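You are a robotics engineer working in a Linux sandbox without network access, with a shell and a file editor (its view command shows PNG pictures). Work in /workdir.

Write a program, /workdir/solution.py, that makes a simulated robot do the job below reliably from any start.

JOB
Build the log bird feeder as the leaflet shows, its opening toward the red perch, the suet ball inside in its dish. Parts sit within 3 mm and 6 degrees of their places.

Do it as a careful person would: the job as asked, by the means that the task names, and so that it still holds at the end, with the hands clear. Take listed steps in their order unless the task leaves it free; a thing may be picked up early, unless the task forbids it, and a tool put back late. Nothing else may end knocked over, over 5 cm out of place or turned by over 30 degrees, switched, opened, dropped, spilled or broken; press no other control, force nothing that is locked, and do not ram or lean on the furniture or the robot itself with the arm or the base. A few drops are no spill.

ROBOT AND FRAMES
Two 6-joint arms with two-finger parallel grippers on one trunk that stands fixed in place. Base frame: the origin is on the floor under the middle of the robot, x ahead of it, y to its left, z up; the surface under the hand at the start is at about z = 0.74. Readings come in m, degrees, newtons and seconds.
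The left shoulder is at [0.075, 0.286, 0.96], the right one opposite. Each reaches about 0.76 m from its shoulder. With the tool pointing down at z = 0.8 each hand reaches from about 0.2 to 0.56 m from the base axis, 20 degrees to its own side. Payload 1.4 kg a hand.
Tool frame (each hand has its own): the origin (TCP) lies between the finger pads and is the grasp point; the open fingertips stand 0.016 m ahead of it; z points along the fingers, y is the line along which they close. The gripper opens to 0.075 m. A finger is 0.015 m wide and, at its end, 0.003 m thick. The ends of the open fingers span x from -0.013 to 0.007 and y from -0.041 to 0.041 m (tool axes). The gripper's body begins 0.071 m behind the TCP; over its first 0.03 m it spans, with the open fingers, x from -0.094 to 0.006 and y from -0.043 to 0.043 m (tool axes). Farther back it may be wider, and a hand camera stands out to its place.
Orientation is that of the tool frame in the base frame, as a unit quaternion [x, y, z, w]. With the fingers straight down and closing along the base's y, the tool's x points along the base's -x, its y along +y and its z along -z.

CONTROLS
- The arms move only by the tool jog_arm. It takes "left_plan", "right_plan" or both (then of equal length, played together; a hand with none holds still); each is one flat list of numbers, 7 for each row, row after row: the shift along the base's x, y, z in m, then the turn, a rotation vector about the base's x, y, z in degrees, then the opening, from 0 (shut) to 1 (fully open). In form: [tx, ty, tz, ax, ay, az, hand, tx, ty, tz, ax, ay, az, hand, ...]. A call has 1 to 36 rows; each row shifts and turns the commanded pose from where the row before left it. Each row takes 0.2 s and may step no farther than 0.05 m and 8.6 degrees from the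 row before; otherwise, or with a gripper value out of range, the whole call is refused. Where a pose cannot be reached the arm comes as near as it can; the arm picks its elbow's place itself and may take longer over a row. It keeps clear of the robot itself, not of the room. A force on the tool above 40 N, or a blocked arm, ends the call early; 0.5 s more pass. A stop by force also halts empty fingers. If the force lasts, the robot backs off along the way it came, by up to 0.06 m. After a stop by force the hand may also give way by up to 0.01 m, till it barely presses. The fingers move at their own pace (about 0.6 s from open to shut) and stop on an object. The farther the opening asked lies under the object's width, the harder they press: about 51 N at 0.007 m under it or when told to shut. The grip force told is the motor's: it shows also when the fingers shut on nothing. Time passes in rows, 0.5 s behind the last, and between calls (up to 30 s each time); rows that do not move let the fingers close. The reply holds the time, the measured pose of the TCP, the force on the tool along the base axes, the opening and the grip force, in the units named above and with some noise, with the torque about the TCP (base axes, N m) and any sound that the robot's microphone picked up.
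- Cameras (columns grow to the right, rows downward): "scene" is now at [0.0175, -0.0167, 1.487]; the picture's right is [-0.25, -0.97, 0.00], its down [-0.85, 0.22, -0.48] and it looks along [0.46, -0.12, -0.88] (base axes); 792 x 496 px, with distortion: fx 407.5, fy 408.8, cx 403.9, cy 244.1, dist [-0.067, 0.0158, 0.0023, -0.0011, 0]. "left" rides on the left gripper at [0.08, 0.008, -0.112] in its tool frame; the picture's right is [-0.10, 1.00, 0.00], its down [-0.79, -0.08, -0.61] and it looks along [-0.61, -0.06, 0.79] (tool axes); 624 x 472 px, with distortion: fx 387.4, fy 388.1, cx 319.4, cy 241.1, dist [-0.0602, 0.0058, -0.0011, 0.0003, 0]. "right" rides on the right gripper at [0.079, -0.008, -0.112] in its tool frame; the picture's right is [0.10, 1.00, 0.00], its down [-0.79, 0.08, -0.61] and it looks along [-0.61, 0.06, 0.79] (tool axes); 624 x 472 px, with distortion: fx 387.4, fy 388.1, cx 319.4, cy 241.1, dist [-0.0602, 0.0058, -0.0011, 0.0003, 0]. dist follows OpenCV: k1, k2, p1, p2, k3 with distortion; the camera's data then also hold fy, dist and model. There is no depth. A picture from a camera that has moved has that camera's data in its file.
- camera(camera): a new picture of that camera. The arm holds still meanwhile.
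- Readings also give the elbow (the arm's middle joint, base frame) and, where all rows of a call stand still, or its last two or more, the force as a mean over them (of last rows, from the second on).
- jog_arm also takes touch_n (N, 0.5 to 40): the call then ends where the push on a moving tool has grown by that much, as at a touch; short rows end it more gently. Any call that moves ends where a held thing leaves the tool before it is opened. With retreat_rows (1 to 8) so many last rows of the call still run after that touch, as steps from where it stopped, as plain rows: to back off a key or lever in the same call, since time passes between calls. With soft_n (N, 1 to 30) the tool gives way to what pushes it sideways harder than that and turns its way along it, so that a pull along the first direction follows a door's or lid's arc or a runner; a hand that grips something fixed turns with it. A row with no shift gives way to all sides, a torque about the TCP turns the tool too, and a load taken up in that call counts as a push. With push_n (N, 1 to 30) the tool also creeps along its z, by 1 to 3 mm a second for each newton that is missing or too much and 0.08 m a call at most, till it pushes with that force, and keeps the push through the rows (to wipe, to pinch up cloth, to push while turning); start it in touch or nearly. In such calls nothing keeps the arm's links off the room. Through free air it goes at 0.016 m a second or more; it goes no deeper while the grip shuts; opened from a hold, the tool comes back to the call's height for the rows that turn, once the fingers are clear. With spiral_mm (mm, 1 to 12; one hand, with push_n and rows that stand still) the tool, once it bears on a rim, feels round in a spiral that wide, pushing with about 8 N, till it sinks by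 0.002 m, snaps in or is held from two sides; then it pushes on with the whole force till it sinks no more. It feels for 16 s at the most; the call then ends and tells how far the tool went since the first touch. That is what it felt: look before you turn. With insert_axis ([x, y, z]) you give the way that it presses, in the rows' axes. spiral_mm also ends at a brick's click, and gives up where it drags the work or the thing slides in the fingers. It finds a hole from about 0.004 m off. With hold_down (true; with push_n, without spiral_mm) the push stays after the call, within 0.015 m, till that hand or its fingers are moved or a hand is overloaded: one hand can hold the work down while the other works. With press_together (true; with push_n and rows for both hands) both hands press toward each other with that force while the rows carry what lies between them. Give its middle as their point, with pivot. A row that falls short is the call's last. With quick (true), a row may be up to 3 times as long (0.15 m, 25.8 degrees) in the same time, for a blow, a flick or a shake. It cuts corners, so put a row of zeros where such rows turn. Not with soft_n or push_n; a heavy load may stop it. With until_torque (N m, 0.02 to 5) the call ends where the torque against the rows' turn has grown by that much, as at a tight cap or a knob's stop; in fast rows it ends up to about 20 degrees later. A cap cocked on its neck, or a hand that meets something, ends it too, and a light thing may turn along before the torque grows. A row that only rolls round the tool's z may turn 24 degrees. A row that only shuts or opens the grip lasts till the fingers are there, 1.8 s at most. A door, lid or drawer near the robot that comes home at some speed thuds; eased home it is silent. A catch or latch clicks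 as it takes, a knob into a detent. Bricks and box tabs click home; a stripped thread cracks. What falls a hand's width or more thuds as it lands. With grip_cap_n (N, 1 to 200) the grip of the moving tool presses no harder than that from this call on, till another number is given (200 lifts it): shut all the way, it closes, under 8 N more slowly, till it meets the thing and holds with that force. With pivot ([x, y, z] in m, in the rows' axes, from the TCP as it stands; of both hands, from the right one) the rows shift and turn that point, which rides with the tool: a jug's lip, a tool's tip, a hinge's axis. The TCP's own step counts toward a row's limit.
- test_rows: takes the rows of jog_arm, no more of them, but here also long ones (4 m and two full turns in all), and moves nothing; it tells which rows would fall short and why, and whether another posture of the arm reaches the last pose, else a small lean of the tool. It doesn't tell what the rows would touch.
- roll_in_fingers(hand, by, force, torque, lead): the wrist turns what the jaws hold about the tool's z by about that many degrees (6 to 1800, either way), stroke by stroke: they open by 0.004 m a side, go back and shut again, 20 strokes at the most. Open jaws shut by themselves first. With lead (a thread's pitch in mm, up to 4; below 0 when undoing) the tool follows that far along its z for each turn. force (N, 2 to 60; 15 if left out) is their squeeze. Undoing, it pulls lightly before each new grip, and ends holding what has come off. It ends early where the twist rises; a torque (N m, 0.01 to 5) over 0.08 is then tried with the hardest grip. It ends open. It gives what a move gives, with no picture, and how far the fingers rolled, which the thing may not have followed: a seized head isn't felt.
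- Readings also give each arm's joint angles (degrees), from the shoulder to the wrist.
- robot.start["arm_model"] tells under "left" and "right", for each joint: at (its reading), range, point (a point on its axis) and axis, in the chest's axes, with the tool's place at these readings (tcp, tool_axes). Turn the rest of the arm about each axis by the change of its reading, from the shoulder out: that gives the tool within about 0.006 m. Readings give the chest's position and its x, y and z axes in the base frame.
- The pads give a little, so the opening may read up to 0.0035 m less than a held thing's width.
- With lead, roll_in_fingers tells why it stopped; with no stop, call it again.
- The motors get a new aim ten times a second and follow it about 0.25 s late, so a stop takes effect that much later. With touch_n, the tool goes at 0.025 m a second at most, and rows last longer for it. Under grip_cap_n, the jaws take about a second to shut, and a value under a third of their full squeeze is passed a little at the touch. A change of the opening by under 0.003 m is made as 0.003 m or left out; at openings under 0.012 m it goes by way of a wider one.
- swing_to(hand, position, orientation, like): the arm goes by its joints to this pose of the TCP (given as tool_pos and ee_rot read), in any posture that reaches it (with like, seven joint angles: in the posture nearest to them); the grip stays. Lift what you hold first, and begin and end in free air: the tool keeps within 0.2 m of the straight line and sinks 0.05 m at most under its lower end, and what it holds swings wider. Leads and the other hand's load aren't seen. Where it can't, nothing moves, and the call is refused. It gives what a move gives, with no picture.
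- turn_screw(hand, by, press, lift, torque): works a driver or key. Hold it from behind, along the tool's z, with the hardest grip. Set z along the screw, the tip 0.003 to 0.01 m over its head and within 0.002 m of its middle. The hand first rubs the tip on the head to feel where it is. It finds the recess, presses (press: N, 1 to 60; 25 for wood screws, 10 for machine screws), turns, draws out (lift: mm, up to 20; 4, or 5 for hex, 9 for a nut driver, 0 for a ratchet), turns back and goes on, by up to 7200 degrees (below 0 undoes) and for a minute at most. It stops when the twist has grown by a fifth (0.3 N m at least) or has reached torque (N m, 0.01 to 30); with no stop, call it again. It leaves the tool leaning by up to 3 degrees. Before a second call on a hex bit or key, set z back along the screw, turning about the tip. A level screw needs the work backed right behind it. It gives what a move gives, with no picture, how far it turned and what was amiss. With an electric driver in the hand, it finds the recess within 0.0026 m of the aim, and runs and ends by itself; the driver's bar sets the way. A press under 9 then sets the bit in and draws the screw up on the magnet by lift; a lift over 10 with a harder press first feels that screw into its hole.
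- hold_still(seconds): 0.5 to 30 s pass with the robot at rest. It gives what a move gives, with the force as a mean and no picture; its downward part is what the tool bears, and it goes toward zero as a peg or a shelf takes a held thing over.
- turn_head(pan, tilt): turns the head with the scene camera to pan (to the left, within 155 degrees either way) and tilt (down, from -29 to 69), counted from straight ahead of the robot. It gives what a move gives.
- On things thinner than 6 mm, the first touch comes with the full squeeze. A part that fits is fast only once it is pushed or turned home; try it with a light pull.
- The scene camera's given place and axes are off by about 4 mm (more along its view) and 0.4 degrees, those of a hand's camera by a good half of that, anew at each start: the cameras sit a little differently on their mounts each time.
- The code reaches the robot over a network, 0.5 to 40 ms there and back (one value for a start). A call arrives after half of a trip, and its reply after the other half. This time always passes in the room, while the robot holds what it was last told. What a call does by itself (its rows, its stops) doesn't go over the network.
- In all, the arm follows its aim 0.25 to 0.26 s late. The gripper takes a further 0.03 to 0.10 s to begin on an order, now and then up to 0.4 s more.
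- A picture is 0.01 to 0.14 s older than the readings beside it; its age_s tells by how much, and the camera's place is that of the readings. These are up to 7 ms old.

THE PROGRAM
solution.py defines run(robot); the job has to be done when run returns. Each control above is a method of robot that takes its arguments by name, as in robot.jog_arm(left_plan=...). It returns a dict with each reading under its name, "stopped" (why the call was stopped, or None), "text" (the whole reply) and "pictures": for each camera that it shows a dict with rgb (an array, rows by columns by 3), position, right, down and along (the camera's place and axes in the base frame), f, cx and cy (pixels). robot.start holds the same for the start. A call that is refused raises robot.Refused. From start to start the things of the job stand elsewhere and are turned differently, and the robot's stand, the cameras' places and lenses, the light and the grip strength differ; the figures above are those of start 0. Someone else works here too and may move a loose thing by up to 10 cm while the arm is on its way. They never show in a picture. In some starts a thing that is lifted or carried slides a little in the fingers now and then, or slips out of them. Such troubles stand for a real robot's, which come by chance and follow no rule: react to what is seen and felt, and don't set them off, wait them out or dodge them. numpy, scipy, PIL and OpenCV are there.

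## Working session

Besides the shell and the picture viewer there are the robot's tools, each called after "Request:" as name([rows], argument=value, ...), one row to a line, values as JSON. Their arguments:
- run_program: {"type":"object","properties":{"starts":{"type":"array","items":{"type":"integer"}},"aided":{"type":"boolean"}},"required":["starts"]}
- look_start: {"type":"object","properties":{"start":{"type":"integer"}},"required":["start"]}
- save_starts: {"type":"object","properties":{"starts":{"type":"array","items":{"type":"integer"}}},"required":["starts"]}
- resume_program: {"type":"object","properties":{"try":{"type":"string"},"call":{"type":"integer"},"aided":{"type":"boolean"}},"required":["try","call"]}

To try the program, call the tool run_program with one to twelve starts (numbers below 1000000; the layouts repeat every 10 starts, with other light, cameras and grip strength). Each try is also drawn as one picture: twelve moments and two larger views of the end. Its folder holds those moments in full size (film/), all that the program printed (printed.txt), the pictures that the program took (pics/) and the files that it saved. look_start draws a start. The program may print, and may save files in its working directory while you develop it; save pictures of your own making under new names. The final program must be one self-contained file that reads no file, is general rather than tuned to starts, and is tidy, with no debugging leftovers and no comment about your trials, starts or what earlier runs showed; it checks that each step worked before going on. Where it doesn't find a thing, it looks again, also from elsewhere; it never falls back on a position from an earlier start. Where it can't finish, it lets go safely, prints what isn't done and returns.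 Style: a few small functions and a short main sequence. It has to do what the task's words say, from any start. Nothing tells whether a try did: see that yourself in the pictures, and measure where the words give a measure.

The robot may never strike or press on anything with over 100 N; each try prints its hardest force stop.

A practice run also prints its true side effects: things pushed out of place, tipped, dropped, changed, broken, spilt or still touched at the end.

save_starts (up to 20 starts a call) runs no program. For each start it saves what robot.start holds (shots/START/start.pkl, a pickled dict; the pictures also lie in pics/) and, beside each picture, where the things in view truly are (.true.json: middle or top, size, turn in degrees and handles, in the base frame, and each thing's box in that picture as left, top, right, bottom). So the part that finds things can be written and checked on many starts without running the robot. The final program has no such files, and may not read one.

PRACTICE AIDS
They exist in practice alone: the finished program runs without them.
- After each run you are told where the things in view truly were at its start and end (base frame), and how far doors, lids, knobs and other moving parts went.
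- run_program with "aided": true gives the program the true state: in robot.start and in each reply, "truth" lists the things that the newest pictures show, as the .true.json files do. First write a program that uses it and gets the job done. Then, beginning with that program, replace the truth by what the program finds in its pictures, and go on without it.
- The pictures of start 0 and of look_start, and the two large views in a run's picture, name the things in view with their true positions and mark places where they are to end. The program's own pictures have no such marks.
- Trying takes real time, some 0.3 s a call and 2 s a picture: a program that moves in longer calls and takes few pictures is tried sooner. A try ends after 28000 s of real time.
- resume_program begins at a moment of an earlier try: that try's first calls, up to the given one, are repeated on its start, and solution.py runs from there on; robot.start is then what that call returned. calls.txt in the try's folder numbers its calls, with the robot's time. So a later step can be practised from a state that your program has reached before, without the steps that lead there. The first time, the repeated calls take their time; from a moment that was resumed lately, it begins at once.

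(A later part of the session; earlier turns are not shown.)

```bash
cd /workdir; ls; ls runs | tail -20; wc -l src/*.py; grep "LEAN\|STRAIGHTEN\|SKEW\|HOUSE" runs/033_start7009/out.txt | tail -60
```

```text
bak
cache
dev
pics
runs
shots
solution.py
src
start0
view
029_start6007
029_start6008
029_start6009
029_start6012
029_start6013
030_start6004
031_start6004
032_start6004
033_start7000
033_start7001
033_start7002
033_start7003
033_start7004
033_start7005
033_start7006
033_start7007
033_start7008
033_start7009
033_start7012
033_start7015
    81 src/a_geometry.py
   170 src/b_shapes.py
    37 src/c_colour.py
   257 src/d_vision.py
   184 src/dd_search.py
    57 src/e_kinematics.py
   183 src/f_arm.py
   355 src/g_plan.py
   715 src/h_work.py
  2039 total
[172 444s] HOUSE c2(0.2 0.0)
[204 546s] HOUSE c2(0.2 0.0) c3(-0.2 -0.6)
[239 659s] HOUSE c2(0.2 -0.0) c3(-0.1 -0.5) l4(0.2 -0.7)
[273 751s] HOUSE c2(0.2 0.0) c3(-0.2 -0.5) l4(0.1 -0.5) s5(-0.2 -0.3)
[304 852s] HOUSE c2(0.2 -0.1) c3(-0.3 -0.3) l4(0.1 -0.7) s5(-0.1 -0.3) s6(-0.0 0.0)
[336 951s] HOUSE c2(0.4 -0.2) c3(-0.2 -0.2) l4(0.1 -0.5) s5(0.2 -0.6) s6(0.1 0.1) c7(0.9 -0.8)
[371 1063s] HOUSE c2(0.4 -0.4) c3(-0.2 -0.5) l4(0.1 -0.5) s5(0.3 -0.7) s6(-0.7 -0.3) c7(1.0 -0.8) c8(-0.9 0.4)
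[400 1155s] HOUSE c2(0.4 -0.3) c3(-0.1 -0.3) l4(0.3 -0.5) s5(0.4 -0.7) s6(-0.6 -0.2) c7(0.9 -0.8) c8(-0.5 0.4) l9(0.3 -0.3)
[432 1285s] HOUSE c2(0.5 -0.3) c3(-0.0 -0.3) l4(0.4 -0.4) s5(0.5 -0.6) s6(-0.4 -0.3) c7(1.1 -0.7) c8(-0.5 0.1) l9(0.3 -0.2) l10(0.7 -0.6)
[467 1392s] HOUSE c2(0.4 -0.2) c3(0.0 -0.2) l4(0.1 -0.2) s5(0.2 -0.5) s6(-0.2 -0.1) c7(1.1 -0.6) c8(-0.3 0.4) l9(0.0 0.1) l10(0.2 -0.0) g11(0.3 0.3)
[514 1526s] HOUSE c2(0.4 -0.2) c3(-0.0 -0.3) l4(0.0 -0.2) s5(0.3 -0.6) s6(-0.2 -0.2) c7(1.1 -0.6) c8(-0.3 -0.1) l9(-0.1 0.0) l10(0.2 -0.1) g11(0.2 0.2) g12(0.3 0.3)
[547 1624s] HOUSE c2(0.5 -0.3) c3(-0.0 -0.2) l4(-0.1 -0.3) s5(0.5 -0.6) s6(-0.2 -0.2) c7(1.1 -0.7) c8(-0.2 0.2) l9(-0.1 -0.1) l10(0.2 -0.1) g11(0.3 0.1) g12(0.3 0.7) r13(-0.2 0.7)
[599 1818s] HOUSE c2(0.5 -0.2) c3(0.0 -0.1) l4(-0.0 -0.2) s5(0.5 -0.7) s6(-0.2 -0.1) c7(1.2 -0.7) c8(-0.2 0.2) l9(-0.1 0.0) l10(0.2 -0.0) g11(0.3 0.0) g12(0.3 0.8) r13(-0.1 0.5) r14(0.5 -0.5)
[656 2026s] HOUSE c2(0.5 -0.3) c3(-0.1 -0.2) l4(0.1 -0.3) s5(0.4 -0.6) s6(-0.2 0.2) c7(1.0 -1.0) c8(-1.5 0.8) l9(0.4 -0.1) l10(0.3 -0.4) g11(0.2 -1.0) g12(0.6 0.3) r13(0.3 0.2) r14(1.4 -0.5) r15(-0.1 -0.5)
[697 2160s] HOUSE c2(0.5 -0.2) c3(-0.1 -0.3) l4(0.1 -0.2) s5(0.5 -0.6) s6(-0.2 0.2) c7(1.0 -1.0) c8(-2.0 0.5) l9(0.5 -0.2) l10(0.6 -0.5) g11(0.5 -1.0) g12(0.9 -0.1) r13(1.1 0.3) r14(1.1 -0.7) r15(0.2 -0.5) t16(1.2 -1.2)
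[700 2170s] SKEW toward (2.5 3.7 0.0)
[700 2170s] === STRAIGHTEN (-1.7 -4.3) right (435 -138 889) tilt27 lean-27 at (-7 -13 16) q (35 13 116 23 -14 57)
[713 2222s]   LEAN (-1.5 -3.9) hand (435.9 -139.7 889.1) l9(0.5 0.3) l10(0.8 -0.9) g11(0.7 0.4) g12(1.1 -0.1) r13(0.9 -0.3) r14(1.3 0.4) t16(1.5 -0.9)
[716 2237s]   LEAN (-0.7 -3.5) hand (436.9 -138.5 889.1) l9(0.7 0.3) l10(1.4 -0.1) g11(2.1 1.1) g12(1.7 0.0) r13(1.9 0.3) r14(2.7 0.5) t16(2.3 -0.2)
[719 2251s]   LEAN (-0.3 -3.2) hand (437.3 -137.3 889.0) l9(0.8 0.5) l10(1.9 0.5) g11(2.8 1.2) g12(2.0 0.1) r13(2.2 0.6) r14(3.3 0.5) t16(2.6 0.1)
[722 2267s]   LEAN (0.1 -2.9) hand (437.6 -136.0 889.2) l9(0.6 0.7) l10(2.6 0.6) g11(3.5 1.7) g12(2.3 0.1) r13(2.6 1.3) r14(3.9 0.8) t16(3.0 0.8)
[725 2280s]   LEAN (0.2 -2.5) hand (437.5 -135.4 889.0) l9(0.1 0.6) l10(3.0 0.6) g11(3.6 2.3) g12(2.6 0.2) r13(2.6 1.9) r14(4.2 1.4) t16(2.9 1.4)
[728 2294s]   LEAN (0.1 -1.8) hand (436.7 -134.5 888.8) l9(-0.1 0.6) l10(2.8 1.2) g11(3.3 3.3) g12(2.6 0.2) r13(2.5 2.9) r14(4.0 2.4) t16(3.0 2.6)
[731 2312s]   LEAN (0.2 -0.1) hand (436.6 -132.3 889.7) l9(-0.0 0.6) l10(2.4 2.3) g11(2.9 5.8) g12(3.3 0.3) r13(2.7 5.7) r14(4.5 5.0) t16(3.2 5.5)
[741 2346s] HOUSE c2(0.8 0.6) c3(0.4 0.3) l4(0.8 0.9) s5(1.5 1.2) s6(0.2 1.5) c7(1.5 1.6) c8(0.4 1.4) l9(1.3 2.2) l10(1.5 2.6) g11(2.3 2.2) g12(1.4 2.8) r13(2.3 2.2) r14(2.6 2.3) r15(1.6 3.6) t16(2.3 1.7)
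[745 2357s] === STRAIGHTEN (2.0 2.4) right (436 -134 889) tilt27 lean-27 at (-7 -13 16) q (36 14 114 23 -15 55)
[758 2396s]   LEAN (2.3 2.5) hand (436.8 -135.9 886.9) l9(1.7 2.9) l10(2.0 2.8) g11(2.8 2.4) g12(1.5 2.8) r13(2.1 2.2) r14(3.3 2.8) t16(2.5 1.7)
[761 2415s]   LEAN (2.3 2.9) hand (436.6 -135.7 887.0) l9(1.6 3.2) l10(1.8 4.0) g11(2.8 2.7) g12(1.8 2.8) r13(2.1 2.4) r14(3.3 3.0) t16(2.4 2.1)
[764 2431s]   LEAN (1.7 3.1) hand (435.6 -136.8 887.7) l9(1.4 3.6) l10(1.1 6.4) g11(2.0 2.5) g12(1.4 2.7) r13(1.6 2.0) r14(2.6 2.8) t16(1.9 1.6)
[767 2447s]   LEAN (0.8 3.0) hand (434.5 -137.7 888.0) l9(1.0 3.2) l10(0.1 7.7) g11(1.2 2.3) g12(0.5 2.4) r13(0.5 1.6) r14(1.6 2.6) t16(1.0 1.3)
[770 2459s]   LEAN (0.2 3.1) hand (433.8 -138.3 888.1) l9(0.6 2.8) l10(-1.2 10.2) g11(0.8 1.9) g12(-0.4 2.3) r13(0.0 1.3) r14(1.1 2.3) t16(0.4 0.9)
[773 2477s]   LEAN (-0.1 3.2) hand (433.8 -138.4 888.1) l9(0.6 2.4) l10(-2.1 12.6) g11(0.6 1.6) g12(-0.7 2.3) r13(-0.1 1.1) r14(1.0 2.0) t16(0.3 0.6)
[776 2495s]   LEAN (-0.2 3.3) hand (433.9 -138.7 888.1) l9(0.6 2.1) l10(-2.7 13.7) g11(0.5 1.5) g12(-0.7 2.3) r13(-0.2 0.9) r14(0.9 1.9) t16(0.3 0.4)
[779 2507s]   LEAN (-0.5 3.1) hand (434.0 -139.3 886.8) l9(0.2 2.1) l10(-3.2 14.0) g11(0.4 1.2) g12(-1.0 2.3) r13(-0.6 0.5) r14(0.7 1.4) t16(-0.2 -0.1)
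[782 2522s]   LEAN (-0.5 2.6) hand (434.3 -140.2 886.7) l9(0.1 2.2) l10(-3.4 13.9) g11(0.5 0.5) g12(-1.0 2.5) r13(-0.4 -0.4) r14(0.9 0.7) t16(-0.0 -1.0)
[785 2534s]   LEAN (-0.2 2.3) hand (434.8 -140.8 886.7) l9(0.1 2.0) l10(-3.4 14.1) g11(0.7 -0.1) g12(-0.7 2.4) r13(0.1 -0.9) r14(1.3 0.3) t16(0.4 -1.5)
[788 2547s]   LEAN (-0.1 1.9) hand (434.9 -141.3 886.6) l9(0.1 1.8) l10(-3.3 13.9) g11(1.1 -0.6) g12(-0.6 2.3) r13(0.3 -1.5) r14(1.6 -0.3) t16(0.5 -2.0)
[791 2565s]   LEAN (0.1 1.5) hand (435.1 -142.0 887.2) l9(0.0 1.6) l10(-3.4 13.7) g11(1.2 -1.4) g12(-0.4 2.3) r13(0.5 -2.1) r14(1.6 -0.9) t16(0.8 -2.7)
[794 2582s]   LEAN (-0.1 1.2) hand (434.9 -142.4 887.7) l9(-0.1 1.3) l10(-3.7 13.6) g11(0.8 -1.7) g12(-0.4 2.0) r13(0.4 -2.5) r14(1.3 -1.0) t16(0.8 -3.0)
[797 2597s]   LEAN (-0.2 1.0) hand (434.7 -142.7 887.9) l9(-0.4 1.4) l10(-3.6 13.4) g11(0.8 -1.9) g12(-0.5 1.9) r13(0.3 -2.8) r14(1.3 -1.4) t16(0.7 -3.2)
[800 2609s]   LEAN (-0.7 0.7) hand (433.9 -143.4 887.7) l9(-0.5 0.8) l10(-4.0 12.9) g11(0.2 -2.3) g12(-1.1 1.8) r13(-0.3 -3.2) r14(0.7 -1.5) t16(0.1 -3.6)
[810 2641s] HOUSE c2(0.8 -0.3) c3(0.1 -0.7) l4(0.4 -0.5) s5(0.6 -0.7) s6(-0.3 -0.7) c7(0.5 -1.3) c8(0.8 2.8) l9(0.1 -1.3) l10(-3.7 4.0) g11(-0.5 -2.9) g12(-0.4 -1.7) r13(-0.2 -3.3) r14(0.5 -1.7) r15(-0.8 -2.6) t16(-0.3 -3.3)
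[813 2651s] === STRAIGHTEN (-0.7 -1.6) right (434 -141 889) tilt27 lean-27 at (-7 -13 16) q (35 13 116 23 -14 57)
[826 2694s]   LEAN (-0.4 -0.6) hand (435.3 -139.9 888.0) l9(0.2 -1.3) l10(-3.2 8.0) g11(0.0 -2.0) g12(-0.2 -1.7) r13(-0.4 -2.9) r14(0.6 -1.5) t16(0.1 -3.2)
[836 2723s] HOUSE c2(0.8 -0.4) c3(0.2 -0.8) l4(0.5 -0.6) s5(0.9 -0.9) s6(-0.7 -0.9) c7(0.7 -1.4) c8(0.3 3.0) l9(0.2 -1.5) l10(-3.0 3.2) g11(-0.2 -3.0) g12(-0.1 -2.0) r13(0.1 -2.5) r14(0.6 -1.9) r15(-0.7 -2.5) t16(-0.0 -3.4)
[839 2732s] === STRAIGHTEN (-0.4 -1.7) right (434 -140 889) tilt27 lean-27 at (-7 -13 16) q (35 13 116 23 -14 56)
[855 2786s]   LEAN (-0.3 -0.8) hand (434.3 -140.1 887.7) l9(0.4 -1.6) l10(-3.0 8.0) g11(-0.1 -2.2) g12(-0.2 -2.0) r13(-0.3 -2.9) r14(0.7 -1.6) t16(0.2 -3.4)
[858 2797s]   LEAN (0.0 -0.1) hand (436.1 -138.0 888.5) l9(0.3 -1.5) l10(-3.4 10.1) g11(0.5 -1.5) g12(0.8 -1.8) r13(0.2 -2.1) r14(1.1 -1.2) t16(0.7 -2.6)
[868 2827s] HOUSE c2(0.9 -0.4) c3(0.2 -0.8) l4(0.6 -0.6) s5(0.8 -0.8) s6(-0.5 -1.0) c7(0.8 -1.3) c8(0.2 2.7) l9(0.3 -1.4) l10(-3.3 3.5) g11(0.4 -2.3) g12(0.5 -1.4) r13(0.7 -2.6) r14(1.3 -1.8) r15(0.1 -0.6) t16(0.7 -2.8)
[871 2836s] === STRAIGHTEN (0.1 -1.2) right (434 -138 889) tilt27 lean-27 at (-7 -13 16) q (35 13 116 23 -15 56)
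[884 2873s]   LEAN (0.6 -0.4) hand (436.9 -140.2 887.4) l9(0.5 -1.4) l10(-2.8 7.7) g11(1.3 -1.7) g12(1.4 -1.3) r13(0.8 -2.2) r14(1.9 -1.1) t16(1.2 -2.7)
[894 2902s] HOUSE c2(0.9 -0.4) c3(0.2 -0.7) l4(0.6 -0.6) s5(1.0 -0.9) s6(-0.2 -0.9) c7(1.2 -1.6) c8(0.4 2.8) l9(0.6 -1.5) l10(-2.5 3.2) g11(1.3 -2.4) g12(1.2 -1.2) r13(1.3 -2.1) r14(1.9 -1.6) r15(0.8 -0.8) t16(1.3 -2.9)
```

View /workdir/runs/033_start7006/film.png

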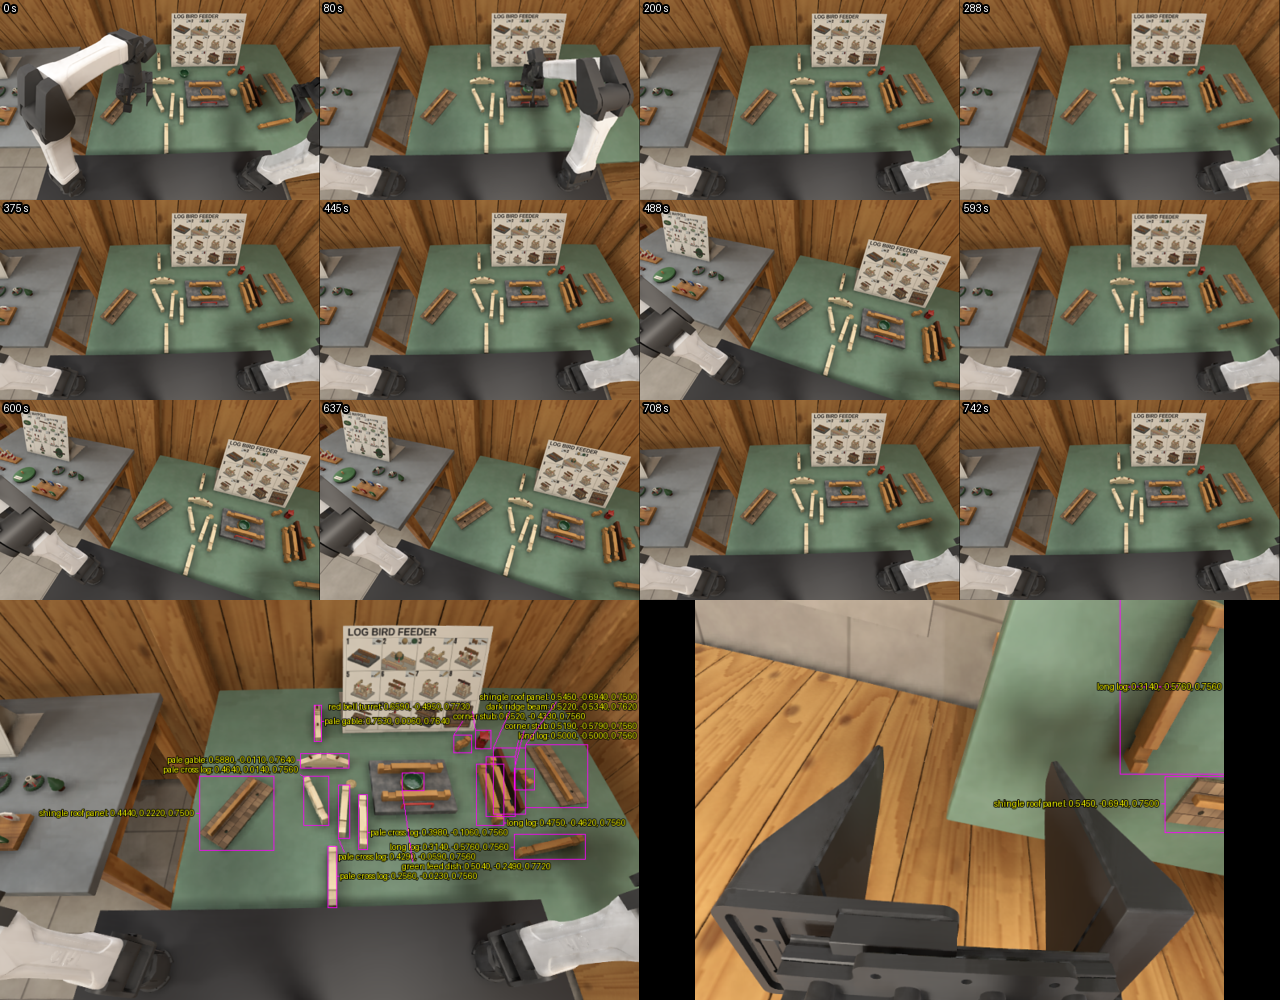

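```bash
cd /workdir; cut -c1-220 runs/033_start7006/out.txt | sed -n 1,140p
```

```text
[3 20s] survey True 19 gone [] new 19
[9 34s] MOUNT right (1.2 3.9 0.2 0.1 -0.2 -0.2)
[11 39s]   look r sup.73 d(-3.3 -0.9 0.4 2.9 0.7 1.9) F(1 0 -2) 0.9
[13 46s]   look r sup.65 d(-1.8 1.5 2.1 -0.7 -0.1 0.6) F(-0 0 2) 0.9
[15 50s]   look r sup.66 d(3.1 0.4 -1.1 0.1 0.1 -1.0) F(3 3 -1) 0.3
[22 63s] MOUNT left (-1.8 2.0 -3.1 0.1 0.1 0.0)
[24 68s]   look l sup.76 d(-1.4 6.2 2.2 -1.8 2.2 -1.9) F(2 -1 -2) 1.3
[26 72s]   look l sup.72 d(-1.7 2.5 0.4 -0.3 -0.3 -0.0) F(-1 2 1) 0.3
[28 75s]   look l sup.78 d(-0.5 -0.3 2.0 0.4 -0.2 0.1) F(3 -2 -0) 0.6
[29 79s] === STEP 0 dish
[29 82s] PICK dish right (648 -150 764) tilt34 lean0 c0.6 at(1 -3 17) w54 o75 mis0 q(12 69 50 28 14 19)
[31 89s]   look r sup.57 d(-0.7 -1.3 0.8 0.2 0.0 0.8) part.59/130 err(-21.7 -0.1 -35.6 -0.0 0.6 1.4) F(-7 -1 1) 0.7
[33 92s]   look r sup.51 d(-0.1 -0.7 0.6 0.1 -0.1 0.0) part.59/128 err(-1.8 0.6 -0.4 -0.2 -0.3 -0.6) F(-1 -0 2) 0.1
[35 95s]   shut 52.0 14.1 F(6 0 4)
[37 99s]   look r sup.61 d(2.0 0.6 1.6 0.3 0.1 0.0) part.61/129 pinch(1.6 0.1 -0.9 0.0 -0.1 0.1) err(-3.4 -0.1 0.5 -0.0 -0.2 -0.1) F(-1 -0 -3) 0.7
[37 100s] SEAT dish right (504 -251 790) tilt34 lean-0 q(8 32 113 2 -10 -18)
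[41 116s]   look rl sup.61/.64 d(-6.1 1.9 0.7 -0.7 -1.6 0.1) d(-0.4 -2.3 0.7 -0.0 -0.0 0.5) part.46/129,.53/33 pinch(2.1 0.1 -2.0 -0.1 0.3 0.1) err(1.4 -0.9 41.5 -0.4 -0.4 0.9) F(0 1 1) 1.6
[44 122s]   look rl sup.57/.62 d(-0.6 -2.6 1.2 0.3 -0.1 0.4) d(-2.8 -0.3 0.2 0.2 -0.6 0.1) part.50/106,.48/28 pinch(2.2 0.1 -1.8 -0.1 0.9 0.1) err(2.8 1.9 6.6 -0.5 -1.1 -0.6) F(0 -0 2) 1.6
[47 129s]   look rl sup.61/.63 d(0.4 -0.1 0.1 -0.0 0.1 0.0) d(-0.1 0.0 0.1 -0.0 -0.0 0.0) part.48/107,.47/28 pinch(2.1 0.1 -1.9 -0.1 0.1 0.2) err(1.4 -2.4 10.3 0.4 0.5 -0.2) F(0 -1 3) 1.5
[50 139s]   look rl sup.58/.62 d(0.4 1.4 0.3 -0.1 -0.1 -0.1) d(-0.0 0.0 0.0 -0.0 0.0 0.0) part.51/105,.51/28 pinch(2.5 0.1 -2.1 -0.1 1.1 0.2) err(-0.6 -1.3 5.8 -0.7 -0.5 0.1) F(1 1 2) 1.6
[53 150s]   look rl sup.55/.62 d(0.4 0.8 0.5 -0.0 -0.1 -0.0) d(0.0 -0.1 0.0 -0.0 -0.0 -0.0) part.54/103,.54/21 pinch(2.3 0.1 -1.8 -0.1 0.9 0.1) err(-0.1 -1.4 -0.2 0.2 0.4 0.3) F(0 1 1) 1.5
[55 154s]   CHECK
[57 160s]   look rl sup.61/.65 d(1.3 -0.2 0.9 -0.0 0.0 0.1) d(0.2 -0.1 0.0 -0.0 -0.0 0.0) part.62/115,.70/34 err(-0.4 -1.4 0.0 0.3 0.1 0.0) F(1 1 -2) 1.6
[60 169s]   seats 0:0.08/16
[60 169s] survey True 19 gone [] new []
[60 169s] === STEP 1 ball
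[60 172s] PICK ball right (507 -406 770) tilt1 lean-0 c0.4 at(-1 -1 22) w40 o59 mis0 q(-12 61 62 57 3 35)
[62 178s]   look r sup.60 d(-0.1 -1.4 1.6 0.1 -0.1 0.1) part.74/45 err(-4.0 -3.5 -46.1 -0.3 -0.7 1.9) F(-3 -1 1) 0.6
[64 182s]   look r sup.62 d(0.0 -0.2 0.3 -0.0 0.0 0.1) part.74/45 err(0.7 0.2 -44.6 -0.4 -0.2 -0.4) F(-2 0 1) 0.6
[66 185s]   look r sup.58 d(-0.4 0.4 0.7 0.1 -0.1 0.1) part.53/52 err(-1.1 0.5 2.5 0.0 -0.2 0.0) F(-5 2 2) 0.2
[68 188s]   shut 40.8 5.6 F(2 0 1)
[70 193s]   look r sup.62 d(0.2 -0.4 1.3 0.1 0.0 0.0) part.48/52 pinch(2.5 -0.2 -1.9 -0.1 -0.0 -0.0) err(-3.6 0.2 4.5 0.1 -0.1 0.0) F(1 1 -2) 0.7
[70 194s] DOWN ball right (342 89 765) tilt1 lean-0 q(49 60 63 56 3 -68)
[71 199s]   ROBOT jog_arm {'stopped': 'stopped in row 12 (right hand): the held thing left the tool; the commanded pose is now the measured one', 'stopped in row 12 (right hand)': 'the held thing left the tool; the comma
[72] !! Trouble: the ball has slipped out of the fingers
[76 212s]   seats 0:0.07/16
[76 212s] survey False 18 gone [] new []
[78 218s]   seats 0:0.17/15
[78 218s] survey False 18 gone [] new []
[80 224s]   seats 0:0.14/18
[80 224s] survey False 18 gone [] new []
[83 236s]   look r sup.68 d(2.3 -0.4 -4.2 -0.1 -0.2 -0.3) part.00/0 err(-177.7 -44.3 105.6 -2.8 -0.0 16.0) F(-2 -2 0) 0.3
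[85 242s]   look r sup.67 d(-1.0 2.4 0.8 0.0 0.0 0.2) part.00/0 err(-177.7 -44.3 105.6 -2.8 -0.0 16.0) F(-8 -3 -2) 0.2
[86 254s]   LOCATE ball None 2s
[88 261s]   look r sup.70 d(1.9 -1.5 -0.7 -0.2 0.0 -0.3) part.00/0 err(-177.7 -44.3 105.6 -2.8 -0.0 16.0) F(-4 -3 -1) 0.3
[90 266s]   look r sup.71 d(-1.1 1.8 0.6 0.1 0.1 0.1) part.00/0 err(-177.7 -44.3 105.6 -2.8 -0.0 16.0) F(-3 -0 -1) 0.2
[91 277s]   LOCATE ball None 2s
[93 283s]   look r sup.73 d(0.8 0.5 0.9 -0.1 -0.0 -0.4) part.00/0 err(-177.7 -44.3 105.6 -2.8 -0.0 16.0) F(-6 1 -1) 0.3
[95 288s]   look r sup.68 d(-0.1 -0.3 1.9 -0.2 0.2 0.3) part.00/0 err(-177.7 -44.3 105.6 -2.8 -0.0 16.0) F(5 -0 -0) 0.3
[96 299s]   LOCATE ball None 2s
[96 299s] === STEP 1 ball
[96] !! Trouble: the ball is not to be seen
[97 304s]   seats 0:0.04/16
[97 304s] survey False 18 gone [] new []
[99 310s]   seats 0:0.16/15
[99 310s] survey False 18 gone [] new []
[101 314s]   seats 0:0.14/18
[101 314s] survey False 18 gone [] new []
[104 325s]   look r sup.68 d(1.0 -1.7 -1.3 0.2 -0.4 -0.3) part.00/0 err(-177.7 -44.3 105.6 -2.8 -0.0 16.0) F(-3 -4 0) 0.3
[106 332s]   look r sup.67 d(-0.2 1.4 0.5 0.2 0.1 0.5) part.00/0 err(-177.7 -44.3 105.6 -2.8 -0.0 16.0) F(-7 -2 -1) 0.2
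[107 341s]   LOCATE ball None 2s
[109 345s]   look r sup.64 d(-0.0 -0.5 1.1 -0.1 0.4 -0.4) part.00/0 err(-177.7 -44.3 105.6 -2.8 -0.0 16.0) F(-1 3 -0) 0.1
[111 351s]   look r sup.70 d(1.5 -0.9 -0.0 -0.3 0.3 0.0) part.00/0 err(-177.7 -44.3 105.6 -2.8 -0.0 16.0) F(3 -4 0) 0.3
[112 358s]   LOCATE ball None 2s
[112 358s] === STEP 1 ball
[112] !! Trouble: the ball is not to be seen
[113 364s]   seats 0:0.18/17
[113 364s] survey False 18 gone [] new []
[115 368s]   seats 0:0.16/16
[115 368s] survey False 18 gone [] new []
[117 372s]   seats 0:0.25/19
[117 372s] survey False 18 gone [] new []
[120 382s]   look r sup.69 d(0.2 0.0 -0.2 0.1 -0.3 -0.6) part.00/0 err(-177.7 -44.3 105.6 -2.8 -0.0 16.0) F(-5 -2 0) 0.3
[122 388s]   look r sup.68 d(-0.4 0.4 0.6 0.2 -0.2 0.6) part.00/0 err(-177.7 -44.3 105.6 -2.8 -0.0 16.0) F(2 1 1) 0.2
[123 399s]   LOCATE ball None 1s
[124 402s]   look l sup.00 d(0.0 0.5 -0.2 0.1 0.0 -0.2) part.00/0 err(-177.7 -44.3 105.6 -2.8 -0.0 16.0) F(0 0 1) 0.1
[126 408s]   look l sup.00 d(-0.3 0.2 0.4 -0.1 -0.1 0.1) part.00/0 err(-177.7 -44.3 105.6 -2.8 -0.0 16.0) F(-5 -0 -2) 0.1
[127 419s]   LOCATE ball None 2s
[127 419s] === STEP 1 ball
[127] !! Trouble: the ball is not to be seen
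[128 425s]   seats 0:0.08/17
[128 425s] survey False 18 gone [] new []
[130 430s]   seats 0:0.16/16
[130 430s] survey False 18 gone [] new []
[132 436s]   seats 0:0.14/18
[132 436s] survey False 18 gone [] new []
[135 448s]   look r sup.67 d(1.6 0.4 0.6 -0.3 0.2 -0.7) part.00/0 err(-177.7 -44.3 105.6 -2.8 -0.0 16.0) F(-7 -3 -1) 0.3
[137 454s]   look r sup.69 d(-0.7 0.5 0.9 0.2 0.0 0.3) part.00/0 err(-177.7 -44.3 105.6 -2.8 -0.0 16.0) F(1 0 -0) 0.2
[138 468s]   LOCATE ball None 2s
[140 478s]   look l sup.74 d(0.8 0.9 -0.8 -0.1 -0.2 -0.3) part.00/0 err(-177.7 -44.3 105.6 -2.8 -0.0 16.0) F(-6 1 -1) 0.5
[142 483s]   look l sup.79 d(0.6 -1.2 -1.6 -0.1 0.2 0.2) part.00/0 err(-177.7 -44.3 105.6 -2.8 -0.0 16.0) F(-7 2 -1) 0.1
[143 492s]   LOCATE ball None 1s
[143 492s] === STEP 1 ball
[143] !! Trouble: the ball is not to be seen
[144 496s]   seats 0:0.10/17
[144 496s] survey False 18 gone [] new []
[146 499s]   seats 0:0.17/16
[146 499s] survey False 18 gone [] new []
[148 504s]   seats 0:0.25/19
[148 504s] survey False 18 gone [] new []
[151 517s]   look r sup.69 d(0.9 -1.4 -0.1 -0.2 -0.1 -0.5) part.00/0 err(-177.7 -44.3 105.6 -2.8 -0.0 16.0) F(-5 -3 -0) 0.2
[153 523s]   look r sup.68 d(-0.1 0.8 0.2 -0.0 0.0 0.4) part.00/0 err(-177.7 -44.3 105.6 -2.8 -0.0 16.0) F(-7 -2 -1) 0.2
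[154 536s]   LOCATE ball None 1s
[156 543s]   look l sup.70 d(-0.2 2.8 2.3 0.6 -0.1 -0.3) part.00/0 err(-177.7 -44.3 105.6 -2.8 -0.0 16.0) F(-4 -2 -2) 0.2
[158 551s]   look l sup.00 d(-0.1 -0.8 0.1 -0.1 0.0 0.1) part.00/0 err(-177.7 -44.3 105.6 -2.8 -0.0 16.0) F(-0 -1 1) 0.1
[159 560s]   LOCATE ball None 2s
[159 560s] === STEP 1 ball
[159] !! Trouble: the ball is not to be seen
[160 564s]   seats 0:0.13/17
[160 564s] survey False 18 gone [] new []
[162 568s]   seats 0:0.09/16
[162 568s] survey False 18 gone [] new []
[164 572s]   seats 0:0.25/19
[164 572s] survey False 18 gone [] new []
[167 582s]   look r sup.69 d(1.3 -0.7 0.4 -0.2 -0.0 -0.5) part.00/0 err(-177.7 -44.3 105.6 -2.8 -0.0 16.0) F(-5 -2 -1) 0.2
[169 587s]   look r sup.68 d(-0.5 0.9 0.3 0.0 0.1 0.4) part.00/0 err(-177.7 -44.3 105.6 -2.8 -0.0 16.0) F(1 0 1) 0.2
[170 595s]   LOCATE ball None 1s
[172 601s]   look r sup.62 d(0.2 0.0 0.4 -0.5 -0.1 -0.4) part.00/0 err(-177.7 -44.3 105.6 -2.8 -0.0 16.0) F(-8 2 -1) 0.1
[174 605s]   look r sup.69 d(-0.4 -0.7 -1.0 0.4 0.0 0.2) part.00/0 err(-177.7 -44.3 105.6 -2.8 -0.0 16.0) F(-6 5 0) 0.1
[175 613s]   LOCATE ball None 2s
[175 613s] === STEP 1 ball
[175] !! Trouble: the ball is not to be seen
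[176 620s]   seats 0:0.15/16
[176 620s] survey False 18 gone [] new []
[178 625s]   seats 0:0.17/16
[178 625s] survey False 18 gone [] new []
[180 630s]   seats 0:0.09/18
[180 630s] survey False 18 gone [] new []
[183 644s]   look r sup.67 d(0.9 0.3 0.8 0.0 -0.1 -0.3) part.00/0 err(-177.7 -44.3 105.6 -2.8 -0.0 16.0) F(-5 -3 -1) 0.3
[185 650s]   look r sup.70 d(-0.4 0.8 0.6 0.2 -0.0 0.6) part.00/0 err(-177.7 -44.3 105.6 -2.8 -0.0 16.0) F(-8 -3 -0) 0.2
[186 662s]   LOCATE ball None 2s
[188 669s]   look r sup.61 d(0.4 -0.2 0.6 -0.3 0.1 -0.5) part.00/0 err(-177.7 -44.3 105.6 -2.8 -0.0 16.0) F(1 -1 2) 0.1
[190 675s]   look r sup.64 d(0.6 -0.6 -0.1 -0.1 -0.2 0.2) part.00/0 err(-177.7 -44.3 105.6 -2.8 -0.0 16.0) F(-2 2 0) 0.1
[191 683s]   LOCATE ball None 2s
[191 683s] === STEP 1 ball
[191] !! Trouble: the ball is not to be seen
[192 688s]   seats 0:0.13/16
[192 688s] survey False 18 gone [] new []
[194 692s]   seats 0:0.20/16
[194 692s] survey False 18 gone [] new []
```

```bash
cd /workdir; cat src/dd_search.py; cat src/c_colour.py
```

```text
# ---------------------------------------------------------------- finding things on the table

FAINT_EDGES = {"dish": 0.55, "ball": 0.6, "leaflet": 0.6}


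def on_plane(view, pixels, height=0.0):
    eye, rays = view.camera.world[:3, 3], view.rays(np.asarray(pixels, float))
    return eye + rays * ((TABLE_Z + height - eye[2]) / np.minimum(rays[:, 2], -0.05))[:, None]


def cloth_outline(view):
    cloth = cv2.morphologyEx((view.chances[..., CLOTH] > 0.7).astype(np.uint8), cv2.MORPH_OPEN, np.ones((7, 7)))
    return cv2.convexHull(np.argwhere(cloth.T >= cloth.max()).astype(np.int32))[:, 0]


class Search:
    """Finds things in a view by the pixels that their surfaces would cover; each pixel serves one thing only."""

    def __init__(self, view, known):
        self.view, self.known, self.dice = view, list(known), np.random.default_rng(0)
        self.gains = view.chances - 0.2 - 0.6 * view.chances[..., [CLOTH]]
        self.gains[[0, -1]] = self.gains[:, [0, -1]] = -0.05
        for body in known:
            self.strike(body)

    def keep_to_table(self):
        """Ignores what shows beside the cloth; only the leaflet is tall enough to show above it."""
        table = cv2.fillConvexPoly(np.zeros(self.gains.shape[:2], np.uint8), cloth_outline(self.view), 1)
        paper = np.where(cv2.dilate(table, np.ones((130, 1)), anchor=(0, 0)), self.gains[..., PAPER], -0.05)
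        self.gains[table == 0] = -0.05
        self.gains[..., PAPER] = paper

    def strike(self, body):
        corners = self.view.project(apply(body.world, body.shape.corners))
        low, high = (np.clip(c, 0, self.view.size).astype(int) for c in (corners.min(0) - 3, corners.max(0) + 4))
        if (high > low).all():
            pixels = np.mgrid[low[0]:high[0], low[1]:high[1]].T
            owner = self.view.cast(self.view.rays(pixels.reshape(-1, 2).astype(float)), [body])[2]
            covered = cv2.dilate((owner == 0).reshape(pixels.shape[:2]).astype(np.uint8), np.ones((3, 3)))
            self.gains[low[1]:high[1], low[0]:high[0]][covered > 0] = -0.05

    def score(self, shape, T):
        """The gain of each pose, and the area that it shows."""
        seen = (inverse(self.view.camera.world) @ T).astype(np.float32)
        spots = apply(seen, shape.spots.astype(np.float32))
        toward = -(unit(spots.mean(1, keepdims=True)) @ seen[:, :3, :3])[:, 0]
        areas = np.maximum(toward @ shape.spot_normals.T, 0) * shape.spot_area / spots[..., 2] ** 2
        u, v = np.moveaxis(np.clip(self.view.pixels(spots) + 0.5, 0, self.view.size - 1).astype(int), -1, 0)
        return (self.gains[v, u, shape.spot_materials] * areas).sum(1), areas.sum(1)

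    def guesses(self, kind, rest, near=None):
        """Gain, kind and pose of the best matches for a thing that rests in the given way."""
        shape, dice = SHAPES[kind], self.dice
        seeds = np.argwhere(cv2.blur(self.gains[..., shape.materials[0]], (3, 3)).T > 0.35)
        if len(seeds) < 5:
            return []
        middle, radius = apply(rest, shape.middle), length(shape.high - shape.low) / 2
        centred = shift(-middle[0], -middle[1]) @ rest
        pixels = dice.choice(seeds, 4000) if near is None else near + dice.normal(0, 3, (500, 2))
        tries = np.c_[on_plane(self.view, pixels, middle[2])[:, :2], dice.uniform(0, 360, len(pixels))][None]
        origin, leash = tries[0, :, :2].mean(0), 9 if near is None else 0.025
        for step, count in ((0.25, 60), (0.15, 60), (0.1, 40), (0.06, 25), (0.03, 15), (0.015, 15), (0, 15)):
            gain = self.score(shape, on_table(*tries.reshape(-1, 3).T) @ centred)[0].reshape(tries.shape[:2])
            gain *= length(tries[..., :2] - origin) < leash
            order = np.argsort(-gain.max(0))[:count]
            best, gain = tries[gain.argmax(0)[order], order], gain.max(0)[order]
            scatter = dice.normal(size=(12, count, 3)) * dice.random((12, count, 3)) * [radius, radius, 1 / DEG] * step
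            tries = np.vstack([best[None], best + scatter])
        apart = length((best[:, None] - best) / [0.008, 0.008, 10]) > 1
        return [(gain[i], kind, on_table(*best[i]) @ centred) for i in range(len(best)) if apart[i, :i].all()][:3]

    def judged(self, kind, T):
        """Fits a guess to the picture's edges and rates it."""
        body = Body(T, kind)
        outline = fit([self.view], [body], {body: (T, leeway(body, 8, 8))}, (4, 2), self.known)[0][0]
        (gain,), (area,) = self.score(body.shape, body.local[None])
        share = outline.support([body])[0]
        return gain * share * uprightness(body), share > 0.35 * FAINT_EDGES.get(kind, 1) and gain > 0.15 * area, body

    def find(self, kinds):
        """Finds as many as it can of some things that share a colour."""
        kinds, found = list(kinds), []
        for _ in range(len(kinds) + 2):
            guesses = [guess for kind in dict.fromkeys(kinds) for guess in self.guesses(kind, np.eye(4))]
            if not guesses:
                break
            likeliest = max(guesses, key=itemgetter(0))[1]
            first = max((self.judged(kind, T) for _, kind, T in guesses if kind == likeliest), key=itemgetter(0))
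            near = self.view.project(first[2].middle)
            rivals = [guess for kind in dict.fromkeys(kinds) for rest in rests(kind) for guess in self.guesses(kind, rest, near)[:1]]
            _, sure, body = max([first, *(self.judged(kind, T) for _, kind, T in rivals)], key=itemgetter(0))
            self.strike(body)
            if sure:
                kinds.remove(body.kind)
                found.append(body)
                self.known.append(body)
        return found


class Clues:
    """What a view shows that the known things do not explain."""

    def __init__(self, view, known):
        self.view, view.camera = view, Body(view.camera.world)
        pixels = np.mgrid[:view.size[0]:2, :view.size[1]:2].T
        rays = view.rays(pixels.reshape(-1, 2).astype(float))
        self.distance, material, _ = (a.reshape(pixels.shape[:2]) for a in view.cast(rays, known))
        self.points = view.camera.world[:3, 3] + rays.reshape(*material.shape, 3) * self.distance[..., None]
        expected, chances = cv2.dilate(np.eye(OTHER + 1, dtype=np.uint8)[material], np.ones((3, 3))), view.chances[::2, ::2]
        self.gains = np.where(expected, -0.05, chances - 0.2 - 0.6 * (chances * expected).sum(2, keepdims=True))
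        on_cloth = cv2.fillConvexPoly(np.zeros(material.shape, np.uint8), cloth_outline(view) // 2, 1)
        self.gains[(on_cloth == 0) & (material == CLOTH)] = -0.05

    def seeds(self, material):
        return self.points[cv2.blur(self.gains[..., material], (3, 3)) > 0.3]

    def score(self, shape, T):
        seen = (inverse(self.view.camera.world) @ T).astype(np.float32)
        spots = apply(seen, shape.spots.astype(np.float32))
        toward, pixels = -(unit(spots.mean(1, keepdims=True)) @ seen[:, :3, :3])[:, 0], self.view.pixels(spots)
        u, v = np.moveaxis(np.clip(pixels + 1, 0, self.view.size - 1).astype(int) // 2, -1, 0)
        shown = self.view.holds(pixels) & (length(spots) < self.distance[v, u])
        return (np.where(shown, self.gains[v, u, shape.spot_materials], -0.08) * np.maximum(toward @ shape.spot_normals.T, 0)).mean(1)


def tumbled_poses(clues, kind):
    """The best matches for a part that may lie anyhow, also on other things."""
    shape, dice = SHAPES[kind], np.random.default_rng(0)
    seeds, size = np.vstack([clue.seeds(shape.materials[0]) for clue in clues]), shape.high - shape.low
    if len(seeds) < 3:
        return []
    tries = shift(*dice.choice(seeds, 8000).T) @ shift(z=dice.uniform(0.005, 0.035, 8000))
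    tries[:, :3, :3] = np.eye(3) if kind == "ball" else Rotation.random(8000, 0).as_matrix()
    for step, count in ((0.4, 150), (0.4, 120), (0.3, 100), (0.3, 80), (0.2, 60), (0.2, 50), (0.12, 40), (0.08, 30), (0.05, 30), (0, 30)):
        tries = tries.reshape(-1, *tries.shape[-3:])
        gain = sum(clue.score(shape, tries.reshape(-1, 4, 4) @ pose(-shape.middle)) for clue in clues).reshape(tries.shape[:2])
        order = np.argsort(-gain.max(0))[:count]
        best, gain = tries[gain.argmax(0)[order], order], gain.max(0)[order]
        scatter = dice.normal(size=(30, 6)) * dice.random((30, 6)) ** 2 * step * (np.arange(30) > 0)[:, None]
        tries = best @ np.array([nudge(row) for row in scatter * np.r_[0.02 + size / 3, np.array([4, 2, 2]) * (kind != "ball")]])[:, None]
    return list(best[gain > 0] @ pose(-shape.middle))


def locate(clues, kind, guesses, known):
    """Fits a part that may lie anyhow to several views; gives None where they do not bear it out."""
    def rated(T):
        part = Body(T, kind)
        outlines, _ = fit([clue.view for clue in clues], [part], {part: (T, spread(8, 0.01 if kind == "ball" else 12))}, (8, 4, 2), known)
        shares, amounts = np.array([outline.support([part]) for outline in outlines]).T
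        gain = sum(clue.score(part.shape, part.local[None])[0] for clue in clues) / len(clues)
        sunk = TABLE_Z - apply(part.local, part.shape.corners)[:, 2].min()
        sure = shares @ amounts > 0.25 * FAINT_EDGES.get(kind, 1) * (amounts.sum() + 10) and sunk < 0.006
        return sure * (shares - 0.1) @ amounts * max(gain + 0.05, 0.005) * uprightness(part), part

    results = [(0, None), *map(rated, [*guesses, *tumbled_poses(clues, kind)[:10]])]
    for changes in (turn("x", [90, 180, 270]), turn("z", [90, 180, 270]), shift(np.array([-20, -12, -6, 6, 12, 20]) * MM)):
        if part := max(results, key=itemgetter(0))[1]:
            middle = pose(part.shape.middle)
            results += map(rated, part.local @ middle @ changes @ inverse(middle) if kind != "ball" else [])
    return max(results, key=itemgetter(0))[1]


@functools.cache
def rests(kind):
    """The ways in which a thing can lie on the table."""
    turns = {"stub": [("x", 90), ("y", 90)], "roof": [("x", 164), ("x", 211)], "dish": [("x", 180)], "turret": [("x", 87)],
             "ball": [], "base": [], "leaflet": []}.get(kind, [("x", 90)])
    return [shift(z=-apply(T, SHAPES[kind].corners)[:, 2].min()) @ T for T in [np.eye(4), *(turn(*t) for t in turns)]]


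def uprightness(body):
    """Favours the way up that a thing is most likely to have."""
    return np.interp((body.world @ symmetries(body.kind))[:, 2, 2].max(), (-1, 0, 1), (0.3 if body.kind == "dish" else 0.6, 0.88, 1))


def lies_flat(body):
    heights = np.sort(apply(body.world, body.shape.corners)[:, 2]) - TABLE_Z
    return any(np.abs(heights - np.sort(apply(rest, body.shape.corners)[:, 2])).max() < 0.003 for rest in rests(body.kind))


def leeway(body, mm, degrees):
    """Covariance of a loose thing's step; what lies flat on the table stays so."""
    axes = block_diag(body.local[:3, :3], body.local[:3, :3])
    return axes.T @ spread([mm, mm, 0.05], [0.03, 0.03, degrees]) @ axes if lies_flat(body) else spread(mm, degrees)
# ---------------------------------------------------------------- colours

# Brightness, red against green and green against blue, as logarithms and relative to the cloth:
# material, weight, mean, standard deviations, correlations.
COLOURS = [
    (CLOTH, 3, (-0.1, 0, 0), (0.45, 0.05, 0.06), (0, 0, 0)),
    (PALE, 1, (0.4, 0.24, 0.06), (0.4, 0.05, 0.1), (0, -0.5, 0)),
    (OAK, 1, (-0.15, 0.48, 0.32), (0.45, 0.07, 0.13), (0, 0, 0.4)),
    (DARK, 1, (-0.85, 0.63, 0.22), (0.45, 0.09, 0.13), (-0.3, -0.3, 0.5)),
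    (SHINGLE, 1, (-0.15, 0.37, 0.04), (0.35, 0.05, 0.08), (0, 0, 0.3)),
    (RED, 1, (-0.5, 1.1, 0.03), (0.4, 0.18, 0.12), (0, 0, 0)),
    (GREEN, 1, (-0.6, -0.36, 0.2), (0.5, 0.1, 0.1), (0, 0, 0)),
    (SLATE, 1, (-0.3, 0.17, -0.17), (0.4, 0.05, 0.07), (0, 0, 0.5)),
    (METAL, 1, (-0.9, 0.17, -0.1), (0.45, 0.09, 0.11), (0, 0, 0.4)),
    (OTHER, 1, (0, 0.2, 0), (1, 0.4, 0.4), (0, 0, 0)),
]


def colour_features(rgb):
    features = np.log(rgb + 6) @ np.array([[1 / 3, 1, 0], [1 / 3, -1, 1], [1 / 3, 0, -1]], np.float32)
    some = features[::4, ::4].reshape(-1, 3)
    cloth = some[(np.abs(some[:, 2] - some[:, 1] - 0.37) < 0.15) & (some[:, 1] < 0)]
    return features - (np.median(cloth, 0) if len(cloth) > 200 else np.float32([4.6, -0.13, 0.21]))


def material_chances(rgb):
    features = colour_features(rgb)
    chances = np.full((OTHER + 1, *rgb.shape[:2]), 1e-9, np.float32)
    for material, weight, mean, deviation, (ab, ac, bc) in COLOURS:
        root = np.linalg.cholesky(np.array([[1, ab, ac], [ab, 1, bc], [ac, bc, 1]]) * np.outer(deviation, deviation))
        whiten = np.linalg.inv(root)
        squares = cv2.transform(cv2.transform(features, np.c_[whiten, -whiten @ mean]) ** 2, np.ones((1, 3)))
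        chances[material] += np.float32(weight / np.linalg.det(root)) / np.square(np.square(1 + squares / 5))
    chances[PALE] += (chances[SLATE] + chances[CLOTH]) * 9 * (rgb[..., 0] > 235)
    chances /= chances.sum(0)
    chances[PAPER] = chances[PALE] + chances[SLATE] * (features[..., 0] > 0.2)
    return chances.transpose(1, 2, 0)
```

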